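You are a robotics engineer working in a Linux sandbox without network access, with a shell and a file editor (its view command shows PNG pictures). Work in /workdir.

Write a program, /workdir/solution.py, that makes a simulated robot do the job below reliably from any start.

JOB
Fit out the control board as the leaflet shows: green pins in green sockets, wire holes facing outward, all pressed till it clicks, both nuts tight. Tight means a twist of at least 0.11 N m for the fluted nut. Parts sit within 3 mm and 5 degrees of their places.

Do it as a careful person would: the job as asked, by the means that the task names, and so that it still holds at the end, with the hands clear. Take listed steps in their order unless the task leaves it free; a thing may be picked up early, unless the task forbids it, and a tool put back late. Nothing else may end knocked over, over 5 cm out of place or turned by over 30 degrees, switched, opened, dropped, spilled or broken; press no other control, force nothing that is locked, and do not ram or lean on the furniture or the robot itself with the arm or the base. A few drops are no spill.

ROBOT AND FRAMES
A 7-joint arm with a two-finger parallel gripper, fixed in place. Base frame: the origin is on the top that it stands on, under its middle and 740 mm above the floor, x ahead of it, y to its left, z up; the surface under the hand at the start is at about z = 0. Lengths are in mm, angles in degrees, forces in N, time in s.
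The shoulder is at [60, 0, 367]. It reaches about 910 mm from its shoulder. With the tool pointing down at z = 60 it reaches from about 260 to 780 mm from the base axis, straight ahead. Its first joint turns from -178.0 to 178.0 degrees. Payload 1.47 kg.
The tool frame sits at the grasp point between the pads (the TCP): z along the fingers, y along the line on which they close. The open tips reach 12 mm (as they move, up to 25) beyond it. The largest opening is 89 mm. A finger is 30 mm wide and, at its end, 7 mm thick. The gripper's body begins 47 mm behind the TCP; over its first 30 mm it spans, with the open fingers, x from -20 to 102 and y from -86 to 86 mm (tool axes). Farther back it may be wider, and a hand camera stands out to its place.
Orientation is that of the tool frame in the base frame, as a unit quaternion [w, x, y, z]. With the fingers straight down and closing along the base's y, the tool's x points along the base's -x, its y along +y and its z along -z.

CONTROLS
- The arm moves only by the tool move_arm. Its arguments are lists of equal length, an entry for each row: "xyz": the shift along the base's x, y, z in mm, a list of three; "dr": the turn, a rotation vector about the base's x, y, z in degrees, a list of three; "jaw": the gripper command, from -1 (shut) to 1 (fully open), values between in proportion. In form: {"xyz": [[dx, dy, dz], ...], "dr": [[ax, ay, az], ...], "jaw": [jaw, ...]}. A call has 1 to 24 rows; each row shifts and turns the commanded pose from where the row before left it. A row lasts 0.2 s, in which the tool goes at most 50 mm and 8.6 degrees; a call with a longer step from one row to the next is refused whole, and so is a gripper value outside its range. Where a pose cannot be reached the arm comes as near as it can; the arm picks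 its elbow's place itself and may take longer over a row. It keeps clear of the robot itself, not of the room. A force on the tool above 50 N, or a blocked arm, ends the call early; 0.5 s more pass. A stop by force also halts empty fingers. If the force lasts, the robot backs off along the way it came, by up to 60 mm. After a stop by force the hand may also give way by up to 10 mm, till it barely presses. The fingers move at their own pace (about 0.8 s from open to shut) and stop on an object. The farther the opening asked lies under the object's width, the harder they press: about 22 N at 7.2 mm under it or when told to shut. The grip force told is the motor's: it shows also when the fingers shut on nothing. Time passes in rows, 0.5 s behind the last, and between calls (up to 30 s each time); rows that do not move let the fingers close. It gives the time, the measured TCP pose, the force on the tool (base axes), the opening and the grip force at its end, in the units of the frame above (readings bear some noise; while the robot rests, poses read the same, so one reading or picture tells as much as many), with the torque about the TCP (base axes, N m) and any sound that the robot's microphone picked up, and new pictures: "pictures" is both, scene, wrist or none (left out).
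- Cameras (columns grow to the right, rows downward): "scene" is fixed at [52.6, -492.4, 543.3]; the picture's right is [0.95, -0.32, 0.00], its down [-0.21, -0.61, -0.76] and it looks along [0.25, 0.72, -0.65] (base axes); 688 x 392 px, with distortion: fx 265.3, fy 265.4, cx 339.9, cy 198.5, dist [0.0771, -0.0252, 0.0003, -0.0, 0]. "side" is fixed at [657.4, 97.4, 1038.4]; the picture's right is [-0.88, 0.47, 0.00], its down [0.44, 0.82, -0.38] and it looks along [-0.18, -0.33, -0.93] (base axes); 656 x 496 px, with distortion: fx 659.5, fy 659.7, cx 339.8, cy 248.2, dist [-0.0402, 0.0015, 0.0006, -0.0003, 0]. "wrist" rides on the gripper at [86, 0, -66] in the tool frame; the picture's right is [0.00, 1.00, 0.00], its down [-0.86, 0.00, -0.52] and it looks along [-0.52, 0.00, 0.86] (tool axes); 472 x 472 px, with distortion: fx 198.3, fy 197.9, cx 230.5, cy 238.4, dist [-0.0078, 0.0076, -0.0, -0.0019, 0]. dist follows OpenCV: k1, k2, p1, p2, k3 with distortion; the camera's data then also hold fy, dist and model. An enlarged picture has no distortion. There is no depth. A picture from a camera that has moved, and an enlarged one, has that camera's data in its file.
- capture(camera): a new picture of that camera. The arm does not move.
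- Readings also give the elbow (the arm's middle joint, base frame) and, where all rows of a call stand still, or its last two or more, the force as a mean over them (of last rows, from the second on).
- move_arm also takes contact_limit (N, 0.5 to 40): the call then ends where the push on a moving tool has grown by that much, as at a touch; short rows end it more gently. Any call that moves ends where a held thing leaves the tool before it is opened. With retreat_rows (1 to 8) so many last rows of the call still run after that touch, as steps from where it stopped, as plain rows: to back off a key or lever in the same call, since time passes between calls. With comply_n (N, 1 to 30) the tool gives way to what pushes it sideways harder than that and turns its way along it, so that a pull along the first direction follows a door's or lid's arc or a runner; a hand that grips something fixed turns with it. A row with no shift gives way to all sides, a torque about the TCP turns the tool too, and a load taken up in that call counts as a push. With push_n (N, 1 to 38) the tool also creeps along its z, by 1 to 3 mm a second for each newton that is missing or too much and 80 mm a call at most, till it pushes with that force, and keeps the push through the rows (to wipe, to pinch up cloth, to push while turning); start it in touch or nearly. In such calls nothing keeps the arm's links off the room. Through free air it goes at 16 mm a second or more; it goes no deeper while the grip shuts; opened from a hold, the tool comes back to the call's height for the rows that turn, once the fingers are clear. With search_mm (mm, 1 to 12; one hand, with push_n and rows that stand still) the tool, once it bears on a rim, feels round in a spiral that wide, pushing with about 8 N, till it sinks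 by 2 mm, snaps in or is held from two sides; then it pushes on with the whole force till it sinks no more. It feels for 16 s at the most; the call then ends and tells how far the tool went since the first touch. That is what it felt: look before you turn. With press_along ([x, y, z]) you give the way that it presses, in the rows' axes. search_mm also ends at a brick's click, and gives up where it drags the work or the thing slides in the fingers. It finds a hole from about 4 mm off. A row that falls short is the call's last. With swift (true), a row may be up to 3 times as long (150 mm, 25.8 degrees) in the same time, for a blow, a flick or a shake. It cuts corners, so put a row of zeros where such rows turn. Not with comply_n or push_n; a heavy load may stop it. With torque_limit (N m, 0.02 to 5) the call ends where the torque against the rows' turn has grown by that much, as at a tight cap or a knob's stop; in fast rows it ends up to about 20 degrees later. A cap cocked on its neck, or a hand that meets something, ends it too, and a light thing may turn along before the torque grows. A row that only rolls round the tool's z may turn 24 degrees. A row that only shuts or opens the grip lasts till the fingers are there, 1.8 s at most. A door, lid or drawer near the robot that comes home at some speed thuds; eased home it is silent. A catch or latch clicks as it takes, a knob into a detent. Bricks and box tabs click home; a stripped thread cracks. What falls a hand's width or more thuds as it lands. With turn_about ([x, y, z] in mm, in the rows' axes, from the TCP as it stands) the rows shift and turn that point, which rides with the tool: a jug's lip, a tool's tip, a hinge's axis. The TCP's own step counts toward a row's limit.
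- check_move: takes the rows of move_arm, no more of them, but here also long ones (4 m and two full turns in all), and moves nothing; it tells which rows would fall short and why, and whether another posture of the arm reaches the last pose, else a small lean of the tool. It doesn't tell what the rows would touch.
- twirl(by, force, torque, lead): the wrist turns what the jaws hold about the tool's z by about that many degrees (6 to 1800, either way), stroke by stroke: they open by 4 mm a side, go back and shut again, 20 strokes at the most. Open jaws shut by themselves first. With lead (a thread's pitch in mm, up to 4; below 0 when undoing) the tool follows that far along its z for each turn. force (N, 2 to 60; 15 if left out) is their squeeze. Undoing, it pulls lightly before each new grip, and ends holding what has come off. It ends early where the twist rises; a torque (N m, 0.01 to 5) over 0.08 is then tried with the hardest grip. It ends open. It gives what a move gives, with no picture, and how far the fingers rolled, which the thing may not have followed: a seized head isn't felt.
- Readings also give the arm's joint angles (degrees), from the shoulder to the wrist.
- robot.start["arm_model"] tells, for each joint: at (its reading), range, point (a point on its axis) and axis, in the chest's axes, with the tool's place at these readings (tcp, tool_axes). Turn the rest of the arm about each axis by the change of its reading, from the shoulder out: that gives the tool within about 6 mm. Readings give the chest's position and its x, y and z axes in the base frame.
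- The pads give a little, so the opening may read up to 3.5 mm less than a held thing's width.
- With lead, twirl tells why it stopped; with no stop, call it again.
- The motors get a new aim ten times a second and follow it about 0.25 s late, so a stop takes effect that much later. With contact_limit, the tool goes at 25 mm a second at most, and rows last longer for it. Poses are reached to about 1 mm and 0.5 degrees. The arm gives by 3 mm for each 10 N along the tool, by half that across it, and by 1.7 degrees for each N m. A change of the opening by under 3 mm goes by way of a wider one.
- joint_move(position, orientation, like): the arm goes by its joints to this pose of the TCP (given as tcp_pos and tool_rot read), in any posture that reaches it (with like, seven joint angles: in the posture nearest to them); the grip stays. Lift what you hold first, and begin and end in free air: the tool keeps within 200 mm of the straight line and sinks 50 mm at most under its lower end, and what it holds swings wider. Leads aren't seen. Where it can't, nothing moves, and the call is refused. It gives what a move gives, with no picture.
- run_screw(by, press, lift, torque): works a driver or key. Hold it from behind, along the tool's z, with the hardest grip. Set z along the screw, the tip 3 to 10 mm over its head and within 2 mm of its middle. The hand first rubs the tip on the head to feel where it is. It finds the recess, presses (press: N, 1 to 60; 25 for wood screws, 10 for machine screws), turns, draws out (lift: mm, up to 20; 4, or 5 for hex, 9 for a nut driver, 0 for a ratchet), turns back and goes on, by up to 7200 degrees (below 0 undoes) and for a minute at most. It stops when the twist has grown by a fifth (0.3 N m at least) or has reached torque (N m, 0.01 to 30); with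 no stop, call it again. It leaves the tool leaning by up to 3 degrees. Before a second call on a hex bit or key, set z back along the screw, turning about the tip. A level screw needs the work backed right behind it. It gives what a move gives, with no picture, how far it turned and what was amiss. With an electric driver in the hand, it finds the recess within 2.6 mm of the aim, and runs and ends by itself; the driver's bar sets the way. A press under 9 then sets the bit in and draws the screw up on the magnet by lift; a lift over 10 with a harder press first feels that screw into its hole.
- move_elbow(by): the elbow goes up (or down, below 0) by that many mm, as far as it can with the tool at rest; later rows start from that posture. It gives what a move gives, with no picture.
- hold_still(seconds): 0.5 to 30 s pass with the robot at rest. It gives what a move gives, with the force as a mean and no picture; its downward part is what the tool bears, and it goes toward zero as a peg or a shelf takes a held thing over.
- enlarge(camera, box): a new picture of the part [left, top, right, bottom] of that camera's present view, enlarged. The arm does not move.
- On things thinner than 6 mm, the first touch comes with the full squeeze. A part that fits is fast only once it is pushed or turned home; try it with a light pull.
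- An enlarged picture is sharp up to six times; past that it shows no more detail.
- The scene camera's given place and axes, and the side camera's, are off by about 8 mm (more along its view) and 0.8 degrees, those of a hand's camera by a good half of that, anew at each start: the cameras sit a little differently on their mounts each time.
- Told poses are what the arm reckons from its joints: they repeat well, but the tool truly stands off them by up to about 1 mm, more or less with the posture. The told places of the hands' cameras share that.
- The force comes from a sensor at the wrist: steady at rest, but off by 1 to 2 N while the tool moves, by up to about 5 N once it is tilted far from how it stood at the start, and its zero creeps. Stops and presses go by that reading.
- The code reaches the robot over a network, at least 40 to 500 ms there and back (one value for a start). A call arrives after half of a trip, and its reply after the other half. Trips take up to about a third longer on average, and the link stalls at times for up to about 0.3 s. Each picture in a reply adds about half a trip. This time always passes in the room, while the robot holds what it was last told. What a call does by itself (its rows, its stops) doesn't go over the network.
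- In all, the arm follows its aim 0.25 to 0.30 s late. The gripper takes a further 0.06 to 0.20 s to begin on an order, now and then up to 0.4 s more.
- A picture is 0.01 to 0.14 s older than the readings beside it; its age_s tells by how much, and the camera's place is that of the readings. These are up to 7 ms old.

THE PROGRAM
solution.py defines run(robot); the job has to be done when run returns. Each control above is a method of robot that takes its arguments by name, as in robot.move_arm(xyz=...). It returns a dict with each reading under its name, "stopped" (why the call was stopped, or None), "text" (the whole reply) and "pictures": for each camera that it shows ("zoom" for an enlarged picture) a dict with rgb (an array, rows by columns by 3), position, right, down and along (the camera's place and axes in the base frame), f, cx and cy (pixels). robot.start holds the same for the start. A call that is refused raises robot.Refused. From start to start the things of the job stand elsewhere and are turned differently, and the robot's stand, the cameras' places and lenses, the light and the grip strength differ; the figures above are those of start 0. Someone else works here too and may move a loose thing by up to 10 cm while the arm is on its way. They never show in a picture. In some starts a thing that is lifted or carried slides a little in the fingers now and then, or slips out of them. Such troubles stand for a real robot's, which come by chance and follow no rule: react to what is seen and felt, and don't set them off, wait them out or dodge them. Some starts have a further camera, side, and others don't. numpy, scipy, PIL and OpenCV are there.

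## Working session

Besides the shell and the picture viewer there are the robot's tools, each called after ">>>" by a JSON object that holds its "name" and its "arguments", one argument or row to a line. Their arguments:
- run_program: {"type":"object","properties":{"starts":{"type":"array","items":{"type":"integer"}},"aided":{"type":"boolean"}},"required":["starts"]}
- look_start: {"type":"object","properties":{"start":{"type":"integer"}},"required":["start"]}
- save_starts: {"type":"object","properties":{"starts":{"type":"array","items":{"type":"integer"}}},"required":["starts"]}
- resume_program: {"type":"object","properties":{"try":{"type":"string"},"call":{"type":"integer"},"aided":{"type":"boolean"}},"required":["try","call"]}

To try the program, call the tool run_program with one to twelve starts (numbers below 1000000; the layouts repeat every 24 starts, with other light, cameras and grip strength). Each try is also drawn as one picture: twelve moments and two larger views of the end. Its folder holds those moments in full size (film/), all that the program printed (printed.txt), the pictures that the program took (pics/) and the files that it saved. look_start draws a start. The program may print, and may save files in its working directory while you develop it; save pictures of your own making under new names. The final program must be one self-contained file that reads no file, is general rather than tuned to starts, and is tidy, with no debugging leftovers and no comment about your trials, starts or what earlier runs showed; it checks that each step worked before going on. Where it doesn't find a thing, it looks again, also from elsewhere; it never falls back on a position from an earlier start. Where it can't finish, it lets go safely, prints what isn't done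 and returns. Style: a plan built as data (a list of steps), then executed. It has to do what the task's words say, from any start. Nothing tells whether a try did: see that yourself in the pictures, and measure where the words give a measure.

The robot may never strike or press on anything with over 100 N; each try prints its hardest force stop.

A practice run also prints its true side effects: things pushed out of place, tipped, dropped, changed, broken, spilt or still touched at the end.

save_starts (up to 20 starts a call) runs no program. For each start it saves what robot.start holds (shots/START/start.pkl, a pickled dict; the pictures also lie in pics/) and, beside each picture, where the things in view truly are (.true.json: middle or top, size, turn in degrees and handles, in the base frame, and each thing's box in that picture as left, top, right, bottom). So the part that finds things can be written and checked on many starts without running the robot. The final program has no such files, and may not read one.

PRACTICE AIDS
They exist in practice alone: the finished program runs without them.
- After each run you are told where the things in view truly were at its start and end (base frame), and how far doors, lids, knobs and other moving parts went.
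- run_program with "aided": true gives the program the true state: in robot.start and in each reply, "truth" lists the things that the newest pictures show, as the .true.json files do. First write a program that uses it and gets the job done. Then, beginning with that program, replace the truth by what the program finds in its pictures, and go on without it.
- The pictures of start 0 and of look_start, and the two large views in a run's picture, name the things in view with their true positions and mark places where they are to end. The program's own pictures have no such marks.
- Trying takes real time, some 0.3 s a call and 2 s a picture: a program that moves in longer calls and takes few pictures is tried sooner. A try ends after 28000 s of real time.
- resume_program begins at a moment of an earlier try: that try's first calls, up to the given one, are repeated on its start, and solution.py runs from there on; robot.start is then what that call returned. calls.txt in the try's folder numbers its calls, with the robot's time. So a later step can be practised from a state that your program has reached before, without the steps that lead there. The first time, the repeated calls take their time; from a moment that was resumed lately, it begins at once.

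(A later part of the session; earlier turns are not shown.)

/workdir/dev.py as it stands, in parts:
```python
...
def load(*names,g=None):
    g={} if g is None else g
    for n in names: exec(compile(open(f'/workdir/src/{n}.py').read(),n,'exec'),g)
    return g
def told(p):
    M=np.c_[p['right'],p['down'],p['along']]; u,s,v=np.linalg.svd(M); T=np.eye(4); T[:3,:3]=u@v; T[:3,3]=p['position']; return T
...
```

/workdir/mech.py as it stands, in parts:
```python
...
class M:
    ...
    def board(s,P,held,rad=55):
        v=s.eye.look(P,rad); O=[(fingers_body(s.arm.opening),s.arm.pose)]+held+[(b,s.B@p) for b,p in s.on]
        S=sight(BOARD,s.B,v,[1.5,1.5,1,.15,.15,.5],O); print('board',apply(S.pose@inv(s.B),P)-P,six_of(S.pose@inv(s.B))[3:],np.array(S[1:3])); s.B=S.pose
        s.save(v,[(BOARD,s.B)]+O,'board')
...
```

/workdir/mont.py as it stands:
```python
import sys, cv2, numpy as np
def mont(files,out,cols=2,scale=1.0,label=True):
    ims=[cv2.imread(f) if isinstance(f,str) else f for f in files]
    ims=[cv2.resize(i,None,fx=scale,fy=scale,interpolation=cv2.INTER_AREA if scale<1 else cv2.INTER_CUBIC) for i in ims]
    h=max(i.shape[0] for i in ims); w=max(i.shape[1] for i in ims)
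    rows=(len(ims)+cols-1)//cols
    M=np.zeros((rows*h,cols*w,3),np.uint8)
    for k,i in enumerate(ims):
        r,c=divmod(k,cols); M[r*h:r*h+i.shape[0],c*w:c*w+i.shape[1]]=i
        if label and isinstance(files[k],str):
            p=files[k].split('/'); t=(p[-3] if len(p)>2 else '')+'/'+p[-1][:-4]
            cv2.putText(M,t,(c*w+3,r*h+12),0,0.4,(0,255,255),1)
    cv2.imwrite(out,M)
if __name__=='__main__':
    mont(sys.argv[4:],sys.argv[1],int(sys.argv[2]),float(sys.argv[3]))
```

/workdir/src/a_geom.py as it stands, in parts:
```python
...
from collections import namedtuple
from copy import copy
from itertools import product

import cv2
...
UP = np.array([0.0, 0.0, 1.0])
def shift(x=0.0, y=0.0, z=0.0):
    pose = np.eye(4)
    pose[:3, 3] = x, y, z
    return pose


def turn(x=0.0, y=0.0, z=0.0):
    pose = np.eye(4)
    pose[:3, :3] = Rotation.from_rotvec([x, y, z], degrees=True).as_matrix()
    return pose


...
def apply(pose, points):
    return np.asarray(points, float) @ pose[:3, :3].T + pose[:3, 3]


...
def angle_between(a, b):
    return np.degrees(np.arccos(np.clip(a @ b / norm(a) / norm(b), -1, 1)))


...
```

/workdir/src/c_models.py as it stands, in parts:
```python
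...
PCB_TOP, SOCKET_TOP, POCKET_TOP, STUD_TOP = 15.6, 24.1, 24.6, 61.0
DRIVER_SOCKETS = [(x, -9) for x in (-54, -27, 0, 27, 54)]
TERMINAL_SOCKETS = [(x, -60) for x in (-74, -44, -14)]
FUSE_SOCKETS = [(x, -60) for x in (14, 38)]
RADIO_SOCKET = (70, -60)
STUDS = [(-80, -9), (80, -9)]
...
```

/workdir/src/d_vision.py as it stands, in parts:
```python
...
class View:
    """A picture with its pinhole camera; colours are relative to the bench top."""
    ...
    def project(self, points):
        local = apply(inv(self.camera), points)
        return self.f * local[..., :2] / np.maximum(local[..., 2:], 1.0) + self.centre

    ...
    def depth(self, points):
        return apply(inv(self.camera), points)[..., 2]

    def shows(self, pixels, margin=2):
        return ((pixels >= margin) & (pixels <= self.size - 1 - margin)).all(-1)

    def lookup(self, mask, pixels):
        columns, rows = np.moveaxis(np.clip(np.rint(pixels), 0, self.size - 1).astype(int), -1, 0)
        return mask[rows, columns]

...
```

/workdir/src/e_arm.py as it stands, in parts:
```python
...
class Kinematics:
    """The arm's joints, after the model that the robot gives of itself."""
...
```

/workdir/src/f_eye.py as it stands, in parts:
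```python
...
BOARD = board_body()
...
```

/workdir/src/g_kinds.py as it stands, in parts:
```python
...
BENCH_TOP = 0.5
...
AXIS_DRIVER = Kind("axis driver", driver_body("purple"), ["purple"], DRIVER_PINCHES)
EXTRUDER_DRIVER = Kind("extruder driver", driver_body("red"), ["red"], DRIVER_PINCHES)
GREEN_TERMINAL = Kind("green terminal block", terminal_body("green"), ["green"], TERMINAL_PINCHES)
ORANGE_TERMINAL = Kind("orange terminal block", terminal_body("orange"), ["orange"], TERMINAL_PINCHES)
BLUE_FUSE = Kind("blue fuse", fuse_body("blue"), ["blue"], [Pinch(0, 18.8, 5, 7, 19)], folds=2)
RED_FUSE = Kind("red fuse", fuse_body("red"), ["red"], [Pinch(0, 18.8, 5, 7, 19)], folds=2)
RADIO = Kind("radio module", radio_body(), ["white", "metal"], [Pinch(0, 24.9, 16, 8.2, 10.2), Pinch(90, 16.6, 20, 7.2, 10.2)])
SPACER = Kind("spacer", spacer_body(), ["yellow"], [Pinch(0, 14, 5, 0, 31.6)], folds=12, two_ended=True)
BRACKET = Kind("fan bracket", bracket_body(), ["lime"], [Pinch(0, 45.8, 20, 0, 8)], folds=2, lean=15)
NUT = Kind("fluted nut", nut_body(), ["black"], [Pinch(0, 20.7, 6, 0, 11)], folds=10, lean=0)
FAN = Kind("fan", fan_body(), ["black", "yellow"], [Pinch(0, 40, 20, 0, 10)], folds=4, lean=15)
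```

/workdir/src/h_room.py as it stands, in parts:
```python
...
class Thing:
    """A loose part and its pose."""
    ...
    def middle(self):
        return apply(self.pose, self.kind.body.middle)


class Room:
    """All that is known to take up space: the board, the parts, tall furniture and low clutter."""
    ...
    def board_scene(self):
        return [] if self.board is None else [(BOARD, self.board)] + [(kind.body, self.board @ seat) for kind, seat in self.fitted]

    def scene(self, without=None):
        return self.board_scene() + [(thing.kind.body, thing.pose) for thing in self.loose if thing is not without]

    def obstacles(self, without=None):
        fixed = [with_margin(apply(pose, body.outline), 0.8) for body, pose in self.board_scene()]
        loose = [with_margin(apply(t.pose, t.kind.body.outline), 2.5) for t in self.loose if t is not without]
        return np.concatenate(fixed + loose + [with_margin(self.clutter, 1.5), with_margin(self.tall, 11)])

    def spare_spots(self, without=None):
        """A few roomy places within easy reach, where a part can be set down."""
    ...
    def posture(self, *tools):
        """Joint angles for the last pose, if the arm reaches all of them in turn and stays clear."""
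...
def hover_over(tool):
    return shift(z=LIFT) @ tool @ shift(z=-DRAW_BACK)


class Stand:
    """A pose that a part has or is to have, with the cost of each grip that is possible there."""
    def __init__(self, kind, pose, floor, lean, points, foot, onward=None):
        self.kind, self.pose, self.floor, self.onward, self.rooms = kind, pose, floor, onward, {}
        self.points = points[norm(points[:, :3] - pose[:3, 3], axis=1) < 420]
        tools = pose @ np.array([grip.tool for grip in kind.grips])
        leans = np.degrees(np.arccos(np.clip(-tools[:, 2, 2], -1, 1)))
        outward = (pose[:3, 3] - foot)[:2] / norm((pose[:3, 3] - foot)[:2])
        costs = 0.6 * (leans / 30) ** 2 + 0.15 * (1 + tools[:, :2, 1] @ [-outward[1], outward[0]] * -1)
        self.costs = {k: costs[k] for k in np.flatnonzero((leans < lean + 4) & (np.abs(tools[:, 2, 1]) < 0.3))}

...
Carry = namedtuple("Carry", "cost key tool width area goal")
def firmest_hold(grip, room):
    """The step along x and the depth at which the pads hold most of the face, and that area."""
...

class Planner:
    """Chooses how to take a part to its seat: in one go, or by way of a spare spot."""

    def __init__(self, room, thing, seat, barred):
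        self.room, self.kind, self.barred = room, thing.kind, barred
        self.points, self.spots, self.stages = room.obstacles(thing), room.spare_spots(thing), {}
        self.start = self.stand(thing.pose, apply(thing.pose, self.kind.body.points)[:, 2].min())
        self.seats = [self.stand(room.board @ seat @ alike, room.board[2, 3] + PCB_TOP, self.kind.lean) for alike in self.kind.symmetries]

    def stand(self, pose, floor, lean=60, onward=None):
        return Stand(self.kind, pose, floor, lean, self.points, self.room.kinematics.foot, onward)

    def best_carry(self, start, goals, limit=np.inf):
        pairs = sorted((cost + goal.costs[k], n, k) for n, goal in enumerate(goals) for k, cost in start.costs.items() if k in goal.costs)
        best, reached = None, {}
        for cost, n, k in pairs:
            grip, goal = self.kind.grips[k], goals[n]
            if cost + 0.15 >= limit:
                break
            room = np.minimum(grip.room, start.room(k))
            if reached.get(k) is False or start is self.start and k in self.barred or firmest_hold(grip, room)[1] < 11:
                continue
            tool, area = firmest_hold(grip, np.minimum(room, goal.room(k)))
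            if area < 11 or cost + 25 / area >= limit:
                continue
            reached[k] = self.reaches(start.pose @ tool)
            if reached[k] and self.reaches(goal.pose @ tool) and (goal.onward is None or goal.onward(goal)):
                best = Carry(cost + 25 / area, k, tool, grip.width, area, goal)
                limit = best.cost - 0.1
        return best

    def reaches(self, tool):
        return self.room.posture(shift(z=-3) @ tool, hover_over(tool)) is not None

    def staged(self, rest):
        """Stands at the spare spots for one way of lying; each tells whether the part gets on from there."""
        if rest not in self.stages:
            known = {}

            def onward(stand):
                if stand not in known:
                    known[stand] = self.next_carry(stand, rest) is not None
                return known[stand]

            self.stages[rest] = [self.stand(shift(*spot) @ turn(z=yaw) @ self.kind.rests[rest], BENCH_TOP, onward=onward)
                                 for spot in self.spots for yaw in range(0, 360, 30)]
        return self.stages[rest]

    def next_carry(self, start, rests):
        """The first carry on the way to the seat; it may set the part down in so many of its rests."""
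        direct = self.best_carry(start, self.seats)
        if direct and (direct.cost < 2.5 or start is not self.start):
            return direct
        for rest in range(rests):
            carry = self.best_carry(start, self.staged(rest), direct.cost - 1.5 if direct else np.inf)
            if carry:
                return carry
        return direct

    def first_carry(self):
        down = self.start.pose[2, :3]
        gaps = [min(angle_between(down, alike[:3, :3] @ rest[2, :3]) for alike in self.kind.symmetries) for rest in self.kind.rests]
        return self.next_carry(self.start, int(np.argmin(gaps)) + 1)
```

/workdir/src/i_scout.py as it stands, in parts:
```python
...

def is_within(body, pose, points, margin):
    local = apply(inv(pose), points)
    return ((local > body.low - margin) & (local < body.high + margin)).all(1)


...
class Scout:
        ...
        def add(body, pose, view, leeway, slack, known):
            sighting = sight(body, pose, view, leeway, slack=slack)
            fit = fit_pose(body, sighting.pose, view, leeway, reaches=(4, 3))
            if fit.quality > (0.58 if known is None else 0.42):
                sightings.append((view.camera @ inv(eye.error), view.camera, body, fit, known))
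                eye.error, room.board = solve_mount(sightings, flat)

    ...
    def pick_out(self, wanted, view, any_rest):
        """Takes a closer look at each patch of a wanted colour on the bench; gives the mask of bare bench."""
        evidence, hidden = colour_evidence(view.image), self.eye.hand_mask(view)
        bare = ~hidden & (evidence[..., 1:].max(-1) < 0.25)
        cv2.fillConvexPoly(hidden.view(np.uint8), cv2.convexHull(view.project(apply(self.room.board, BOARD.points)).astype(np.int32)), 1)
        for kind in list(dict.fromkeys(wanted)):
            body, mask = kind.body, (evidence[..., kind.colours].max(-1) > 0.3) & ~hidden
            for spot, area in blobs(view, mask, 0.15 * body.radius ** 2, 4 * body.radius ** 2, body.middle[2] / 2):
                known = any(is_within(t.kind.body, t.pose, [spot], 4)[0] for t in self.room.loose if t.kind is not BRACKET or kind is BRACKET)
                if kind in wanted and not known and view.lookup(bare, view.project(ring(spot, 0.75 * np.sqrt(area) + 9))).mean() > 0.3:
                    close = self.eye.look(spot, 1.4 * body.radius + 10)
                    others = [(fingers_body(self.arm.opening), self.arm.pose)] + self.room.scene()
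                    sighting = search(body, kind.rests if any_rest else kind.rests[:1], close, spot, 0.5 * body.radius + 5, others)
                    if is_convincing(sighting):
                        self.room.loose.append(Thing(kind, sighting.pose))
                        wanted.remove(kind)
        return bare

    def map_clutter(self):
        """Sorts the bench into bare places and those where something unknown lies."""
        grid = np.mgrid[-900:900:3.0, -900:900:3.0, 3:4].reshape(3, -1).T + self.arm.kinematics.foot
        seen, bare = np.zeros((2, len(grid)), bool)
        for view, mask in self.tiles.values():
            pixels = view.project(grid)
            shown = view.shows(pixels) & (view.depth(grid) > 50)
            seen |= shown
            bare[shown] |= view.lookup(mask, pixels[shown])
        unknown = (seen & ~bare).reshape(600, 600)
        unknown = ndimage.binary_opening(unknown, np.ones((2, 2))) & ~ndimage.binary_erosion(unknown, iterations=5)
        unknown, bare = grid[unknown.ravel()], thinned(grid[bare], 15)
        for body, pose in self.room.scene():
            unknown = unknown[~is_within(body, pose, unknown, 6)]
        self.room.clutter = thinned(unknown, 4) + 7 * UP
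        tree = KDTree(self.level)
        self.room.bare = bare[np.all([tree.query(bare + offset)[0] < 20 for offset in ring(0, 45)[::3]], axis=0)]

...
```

View /workdir/tmp/a.png

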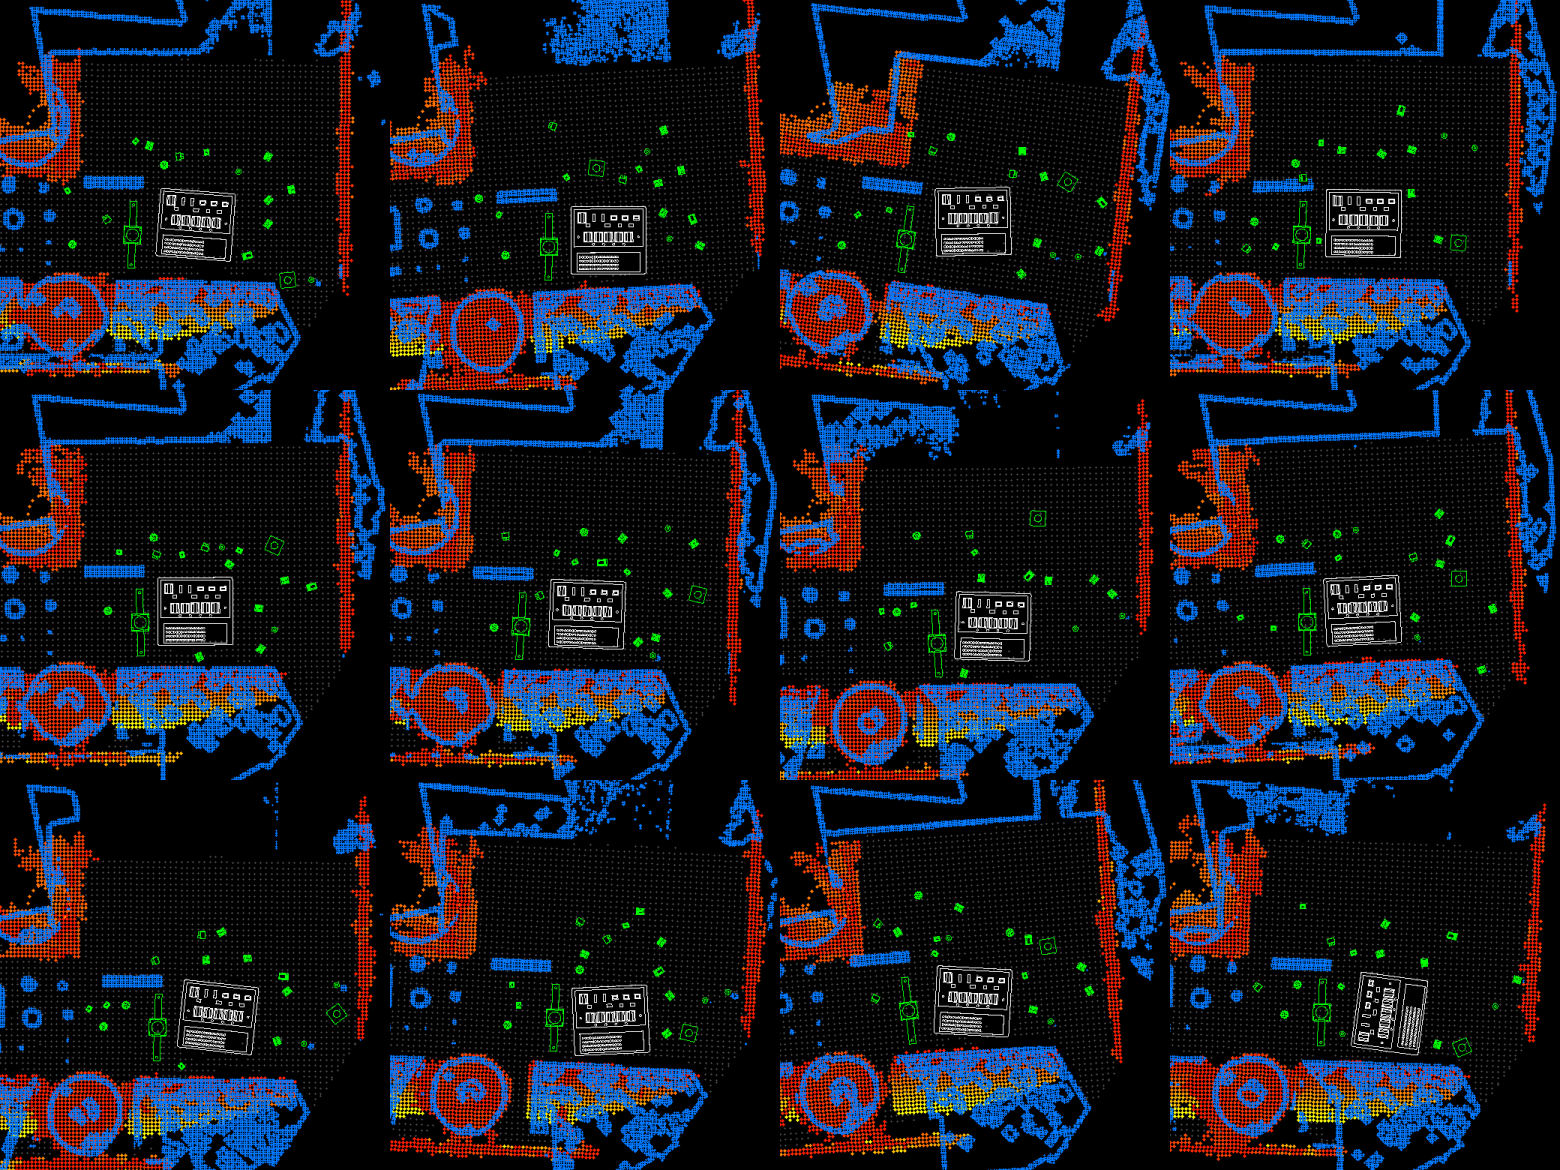

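```bash
cd /workdir; python3 - <<'E'
s=open('src/i_scout.py').read()
s=s.replace('''def is_within(''','''def silhouette(scene, view, margin=0):
    """The pixels that the bodies of a scene may cover."""
    mask = np.zeros(view.size[::-1], np.uint8)
    for body, pose in scene:
        if view.depth(apply(pose, body.points)).min() > 20:
            cv2.fillConvexPoly(mask, cv2.convexHull(view.project(apply(pose, body.points)).astype(np.int32)), 1)
    return cv2.dilate(mask, np.ones((2 * margin + 1,) * 2)) > 0


def is_within(''')
s=s.replace('''        cv2.fillConvexPoly(hidden.view(np.uint8), cv2.convexHull(view.project(apply(self.room.board, BOARD.points)).astype(np.int32)), 1)
''','''        hidden |= silhouette(self.room.board_scene(), view)
''')
s=s.replace('''            seen |= shown
            bare[shown] |= view.lookup(mask, pixels[shown])
''','''            seen[shown] |= ~view.lookup(silhouette(self.room.scene(), view, 3), pixels[shown])
            bare[shown] |= view.lookup(mask, pixels[shown])
''')
open('src/i_scout.py','w').write(s)
s=open('src/h_room.py').read()
s=s.replace("costs = 0.6 * (leans / 30) ** 2 + 0.15 * (1 + tools[:, :2, 1] @ [-outward[1], outward[0]] * -1)","costs = 0.6 * (leans / 30) ** 2 + 0.15 * (1 + tools[:, :2, 1] @ [outward[1], -outward[0]])")
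old=s[s.index('class Planner'):]
new='''class Planner:
    """Chooses how to take a part to its seat, with the pads on at least so many mm²: in one go, or by way of a spare spot."""

    def __init__(self, room, thing, seat, barred, least):
        self.room, self.kind, self.barred, self.least = room, thing.kind, barred, least
        self.points, self.spots, self.stages = room.obstacles(thing), room.spare_spots(thing), {}
        self.start = self.stand(thing.pose, apply(thing.pose, self.kind.body.points)[:, 2].min())
        self.seats = [self.stand(room.board @ seat @ alike, room.board[2, 3] + PCB_TOP, self.kind.lean) for alike in self.kind.symmetries]

    def stand(self, pose, floor, lean=60, onward=None):
        return Stand(self.kind, pose, floor, lean, self.points, self.room.kinematics.foot, onward)

    def best_carry(self, start, goals):
        pairs = sorted((cost + goal.costs[k], n, k) for n, goal in enumerate(goals) for k, cost in start.costs.items() if k in goal.costs)
        best, limit, hopeless = None, np.inf, set(self.barred if start is self.start else ())
        for cost, n, k in pairs:
            grip, goal = self.kind.grips[k], goals[n]
            if cost + 25 / len(grip.face) >= limit or k in hopeless:
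                continue
            room = np.minimum(grip.room, start.room(k))
            if firmest_hold(grip, room)[1] < self.least:
                hopeless.add(k)
                continue
            tool, area = firmest_hold(grip, np.minimum(room, goal.room(k)))
            if area < self.least or cost + 25 / area >= limit:
                continue
            if not self.reaches(start.pose @ tool):
                hopeless.add(k)
            elif self.reaches(goal.pose @ tool) and (goal.onward is None or goal.onward(goal)):
                best = Carry(cost + 25 / area, k, tool, grip.width, area, goal)
                limit = best.cost - 0.1
        return best

    def reaches(self, tool):
        return self.room.posture(shift(z=-3) @ tool, hover_over(tool)) is not None

    def staged(self, rest):
        """Stands at the spare spots for one way of lying; each tells whether the part gets on from there."""
        if rest not in self.stages:
            onward = cache(lambda stand: self.next_carry(stand, rest) is not None)
            self.stages[rest] = [self.stand(shift(*spot) @ turn(z=yaw) @ self.kind.rests[rest], BENCH_TOP, onward=onward)
                                 for spot in self.spots for yaw in range(0, 360, 30)]
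        return self.stages[rest]

    def next_carry(self, start, rests):
        """The first carry on the way to the seat; it may set the part down in so many of its rests."""
        carry = self.best_carry(start, self.seats)
        for rest in range(rests):
            carry = carry or self.best_carry(start, self.staged(rest))
        return carry

    def first_carry(self):
        down = self.start.pose[2, :3]
        gaps = [min(angle_between(down, alike[:3, :3] @ rest[2, :3]) for alike in self.kind.symmetries) for rest in self.kind.rests]
        return self.next_carry(self.start, int(np.argmin(gaps)) + 1)


'''
s=s.replace(old,new)
open('src/h_room.py','w').write(s)
s=open('src/a_geom.py').read()
s=s.replace("from copy import copy\n","from copy import copy\nfrom functools import cache\n")
open('src/a_geom.py','w').write(s)
E
python3 --version
cat > t_plan.py <<'E'
from dev import *
import sys,time
globals().update(load('a_geom','b_colour','b_shape','c_models','d_vision','d_find','e_arm','f_eye','g_kinds','h_room','i_scout'))
SEATS=[(k,shift(x,y,SOCKET_TOP-6.1)) for k,(x,y) in zip([AXIS_DRIVER]*3+[EXTRUDER_DRIVER]*2,DRIVER_SOCKETS)]+[(k,shift(x,y,POCKET_TOP-8)) for k,(x,y) in zip([GREEN_TERMINAL]*2+[ORANGE_TERMINAL],TERMINAL_SOCKETS)]+[(k,shift(x,y,POCKET_TOP-6.7)) for k,(x,y) in zip([BLUE_FUSE,RED_FUSE],FUSE_SOCKETS)]+[(RADIO,shift(*RADIO_SOCKET,SOCKET_TOP-6.1))]+[(SPACER,shift(x,y,PCB_TOP)) for x,y in STUDS]+[(BRACKET,shift(0,-9,47.4))]+[(NUT,shift(x,y,59.5)) for x,y in STUDS]+[(FAN,shift(0,-9,55.4))]
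def world(s):
    w=pickle.load(open(f'data/world{s}.pkl','rb')); room=Room(Kinematics(w['start'])); room.board=w['board']; room.tall=w['tall']; room.tall_tree=KDTree(room.tall); room.clutter=w['clutter']; room.bare=w['bare']
    room.loose=[Thing(globals()[n],p) for n,p in w['loose']]
    for t in room.loose:
        if t.kind is SPACER: room.clutter=room.clutter[norm((room.clutter-t.middle())[:,:2],axis=1)>40]
    return room
def lean(T): return angle_between(T[:3,2],-UP)
def simulate(room,thing,seat):
    out=''
    for n in range(4):
        t=time.time(); c=None
        for least in (26,11):
            c=c or Planner(room,thing,seat,(),least).first_carry()
        if c is None: return out+'NONE(%.0f,%.0f %.0fs)'%(*thing.middle()[:2],time.time()-t)
        out+='%s%.0f/%.0f w%.0f a%.0f%s '%('>' if n else '',lean(thing.pose@c.tool),lean(c.goal.pose@c.tool),c.width,c.area,' %.0fs'%(time.time()-t) if time.time()-t>1.5 else '')
        thing.pose=c.goal.pose
        if c.goal.onward is None: break
    return out
if __name__=='__main__':
  for s in map(int,sys.argv[1:]):
    room=world(s); L=[]
    for kind,seat in SEATS:
        thing=min([t for t in room.loose if t.kind is kind],key=lambda t:abs(norm(t.middle()-room.kinematics.foot)-500))
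        L.append(kind.name[:2].upper()+kind.name.split()[-1][:1]+' '+simulate(room,thing,seat)); room.loose.remove(thing); room.fitted.append((kind,seat))
    print(s,'|'.join(L),flush=True)
E
(python3 t_plan.py 0 2 4 6 8 10 > tmp/p1.txt 2>&1 &  python3 t_plan.py 1 3 5 7 9 11 > tmp/p2.txt 2>&1; wait); cat tmp/p1.txt tmp/p2.txt
```

```text
Python 3.13.15
0 AXd 0/0 w14 a87 |AXd 0/0 w14 a87 |AXd 0/0 w9 a136 |EXd 0/0 w9 a136 |EXd 0/0 w9 a136 |GRb 0/0 w12 a196 |GRb 15/15 w12 a131 |ORb 0/0 w15 a77 |BLf 0/0 w19 a36 >60/30 w19 a19 |REf NONE(410,-84 4s)|RAm 0/0 w25 a32 |SPs 0/0 w14 a86 |SPs 30/30 w14 a93 |FAb 0/0 w46 a122 |FLn 0/0 w21 a54 |FLn 0/0 w21 a54 |FAf 30/30 w40 a68 >0/0 w40 a56 
2 AXd 0/0 w14 a87 |AXd 0/0 w9 a136 |AXd 30/30 w14 a51 |EXd 0/0 w9 a136 |EXd 0/0 w9 a136 |GRb 0/0 w15 a154 |GRb 30/30 w12 a34 |ORb 0/0 w12 a196 |BLf 0/0 w19 a36 >60/30 w19 a19 |REf NONE(103,283 0s)|RAm 45/45 w17 a48 >0/0 w17 a38 |SPs 0/0 w14 a86 |SPs 15/15 w14 a86 |FAb 0/0 w46 a124 |FLn 0/0 w21 a54 |FLn 0/0 w21 a54 |FAf 0/0 w40 a56 
4 AXd 0/0 w14 a87 |AXd 0/0 w9 a136 |AXd 0/0 w14 a87 |EXd 0/0 w9 a136 |EXd 0/0 w14 a82 |GRb 0/0 w15 a154 |GRb 0/0 w12 a196 |ORb 0/0 w12 a196 |BLf 0/0 w19 a36 >60/30 w19 a19 |REf NONE(346,-112 4s)|RAm 15/15 w17 a60 >0/0 w25 a32 |SPs 0/0 w14 a86 |SPs 0/0 w14 a86 |FAb 0/0 w46 a120 |FLn 0/0 w21 a54 |FLn 0/0 w21 a54 |FAf 0/0 w40 a56 
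6 AXd 0/0 w14 a87 |AXd 15/15 w14 a84 |AXd 30/30 w9 a113 |EXd 0/0 w9 a136 |EXd 0/0 w9 a136 |GRb 0/0 w12 a196 |GRb 0/0 w12 a196 |ORb 0/0 w12 a196 |BLf 0/0 w19 a36 >60/30 w19 a19 |REf NONE(435,-61 4s)|RAm 0/0 w17 a38 |SPs 15/15 w14 a86 |SPs 45/45 w14 a97 >0/0 w14 a86 |FAb 0/0 w46 a120 |FLn 0/0 w21 a54 |FLn 15/15 w21 a52 >0/0 w21 a54 |FAf 0/0 w40 a56 
8 AXd 0/0 w14 a87 |AXd 0/0 w9 a136 |AXd 0/0 w14 a87 |EXd 0/0 w9 a136 |EXd 0/0 w14 a87 |GRb 15/15 w12 a154 |GRb 0/0 w15 a77 |ORb 0/0 w15 a77 |BLf 0/0 w19 a36 >60/30 w19 a19 |REf NONE(345,-150 4s)|RAm 0/0 w17 a38 |SPs 15/15 w14 a86 |SPs 30/30 w14 a93 |FAb 0/0 w46 a120 |FLn 0/0 w21 a54 |FLn 0/0 w21 a54 |FAf 45/45 w40 a88 >0/0 w40 a56 
10 AXd 0/0 w9 a136 |AXd 0/0 w9 a136 |AXd 15/15 w14 a75 |EXd 0/0 w9 a107 |EXd 15/15 w14 a84 |GRb 0/0 w12 a196 |GRb 0/0 w12 a196 |ORb 0/0 w12 a196 |BLf 0/0 w19 a36 >60/30 w19 a19 |REf NONE(188,-62 1s)|RAm 0/0 w17 a38 |SPs 0/0 w14 a86 |SPs 0/0 w14 a86 |FAb 0/0 w46 a120 |FLn 0/0 w21 a54 |FLn 15/15 w21 a52 >0/0 w21 a54 |FAf 0/0 w40 a56 
1 AXd 0/0 w14 a87 |AXd 0/0 w14 a87 |AXd 15/15 w9 a123 |EXd 0/0 w14 a87 |EXd 0/0 w9 a136 |GRb 0/0 w12 a196 |GRb 0/0 w15 a77 |ORb 0/0 w12 a196 |BLf 60/30 w19 a19 |REf NONE(544,-172 4s)|RAm 15/15 w25 a32 |SPs 0/0 w14 a86 |SPs 0/0 w14 a86 |FAb 0/0 w46 a120 |FLn 0/0 w21 a54 |FLn 15/15 w21 a52 >0/0 w21 a54 |FAf 0/0 w40 a56 
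3 AXd 0/0 w14 a87 |AXd 0/0 w14 a87 |AXd 0/0 w9 a136 |EXd 0/0 w14 a87 |EXd 0/0 w14 a87 |GRb 0/0 w15 a154 |GRb 0/0 w15 a77 |ORb 0/0 w15 a77 |BLf NONE(286,-142 0s)|REf NONE(139,-332 3s)|RAm 0/0 w25 a32 |SPs 0/0 w14 a86 |SPs 0/0 w14 a86 |FAb 0/0 w46 a123 |FLn 0/0 w21 a54 |FLn 15/15 w21 a52 >0/0 w21 a54 |FAf 0/0 w40 a56 
5 AXd 0/0 w14 a87 |AXd 0/0 w9 a136 |AXd 0/0 w14 a87 |EXd 0/0 w14 a87 |EXd 0/0 w14 a87 |GRb 0/0 w12 a196 |GRb 0/0 w12 a196 |ORb 0/0 w12 a196 |BLf 0/0 w19 a36 >60/30 w19 a19 |REf NONE(334,-213 4s)|RAm 0/0 w17 a38 |SPs 0/0 w14 a86 |SPs 0/0 w14 a64 |FAb 0/0 w46 a121 |FLn 0/0 w21 a54 |FLn 0/0 w21 a54 |FAf 15/15 w40 a115 
7 AXd 0/0 w14 a87 |AXd 30/30 w14 a81 |AXd 60/60 w14 a18 >0/0 w9 a136 |EXd 0/0 w14 a87 |EXd 0/0 w14 a87 |GRb 0/0 w15 a154 |GRb 0/0 w12 a196 |ORb 0/0 w15 a77 |BLf 60/30 w19 a19 |REf NONE(291,-89 3s)|RAm 0/0 w25 a32 |SPs 0/0 w14 a86 |SPs 0/0 w14 a86 |FAb 0/0 w46 a120 |FLn 0/0 w21 a54 |FLn 0/0 w21 a54 |FAf 0/0 w40 a56 
9 AXd 0/0 w9 a136 |AXd 0/0 w9 a136 |AXd 0/0 w9 a136 |EXd 0/0 w14 a87 |EXd 0/0 w9 a136 |GRb 0/0 w12 a196 |GRb 0/0 w12 a196 |ORb 0/0 w12 a196 |BLf 60/30 w19 a19 |REf NONE(513,-76 4s)|RAm 0/0 w25 a32 |SPs 15/15 w14 a86 |SPs 30/30 w14 a93 |FAb 0/0 w46 a120 |FLn 0/0 w21 a54 |FLn 0/0 w21 a54 |FAf 15/15 w40 a84 
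11 AXd 0/0 w9 a136 |AXd 0/0 w14 a87 |AXd 30/30 w9 a33 |EXd 0/0 w14 a87 |EXd 0/0 w14 a87 |GRb 0/0 w15 a154 |GRb 15/15 w12 a196 |ORb 0/0 w12 a196 |BLf 60/30 w19 a19 |REf NONE(170,-218 3s)|RAm 0/0 w17 a38 |SPs 0/0 w14 a86 |SPs 30/30 w14 a91 |FAb 0/0 w46 a120 |FLn 0/0 w21 a54 |FLn 0/0 w21 a54 |FAf 15/15 w40 a115 
```

```bash
cd /workdir
python3 - <<'E'
from dev import *
import glob,json
globals().update(load('a_geom','b_colour','b_shape','c_models','d_vision','d_find','e_arm','f_eye'))
cal=pickle.load(open('data/cal.pkl','rb'))
print([f for f in glob.glob('runs/01[0-2]*/v*')][:60])
b=pickle.load(open('runs/004_start0/board.pkl','rb')); print(type(b),len(b)); 
pics=b if isinstance(b,list) else b[0]
ims=[]
for p in pics:
    p=p if isinstance(p,dict) else [x for x in p if isinstance(x,dict) and 'rgb' in x][0]
    v=View(p,told(p)@cal[0][0],cal[0][2]); P=apply(cal[0][1],[26,-60,24]); u=v.project(P); sc=v.f/v.depth(P)
    if v.shows(u,30) and sc>3:
        h=24*sc; im=cv2.warpAffine((255*(p['rgb'][:,:,::-1]/255.)**0.5).astype(np.uint8),np.array([[2*h/400,0,u[0]-h],[0,2*h/400,u[1]-h]]),(400,400),flags=cv2.INTER_CUBIC|cv2.WARP_INVERSE_MAP); ims.append((sc,im))
ims.sort(key=lambda x:-x[0]); print([round(s,1) for s,_ in ims]); mont([i for _,i in ims[:3]],'tmp/a.png',3)
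E
```

```text
['runs/012_start4/v12_done.png', 'runs/012_start4/v07_board.png', 'runs/012_start4/v20_done.png', 'runs/012_start4/v18_hand.png', 'runs/012_start4/v03_board.png', 'runs/012_start4/v10_hand.png', 'runs/012_start4/v16_done.png', 'runs/012_start4/v11_board.png', 'runs/012_start4/v17_table.png', 'runs/012_start4/v05_table.png', 'runs/012_start4/v06_hand.png', 'runs/012_start4/v19_board.png', 'runs/012_start4/v04_done.png', 'runs/012_start4/v14_hand.png', 'runs/012_start4/v09_table.png', 'runs/012_start4/v13_table.png', 'runs/012_start4/v01_table.png', 'runs/012_start4/v02_hand.png', 'runs/012_start4/v15_board.png', 'runs/012_start4/v08_done.png', 'runs/011_start0/v03_board.png', 'runs/011_start0/v04_done.png', 'runs/011_start0/v01_table.png', 'runs/011_start0/v02_hand.png']
<class 'list'> 21
[np.float64(7.0), np.float64(7.0), np.float64(6.4), np.float64(6.4)]
```

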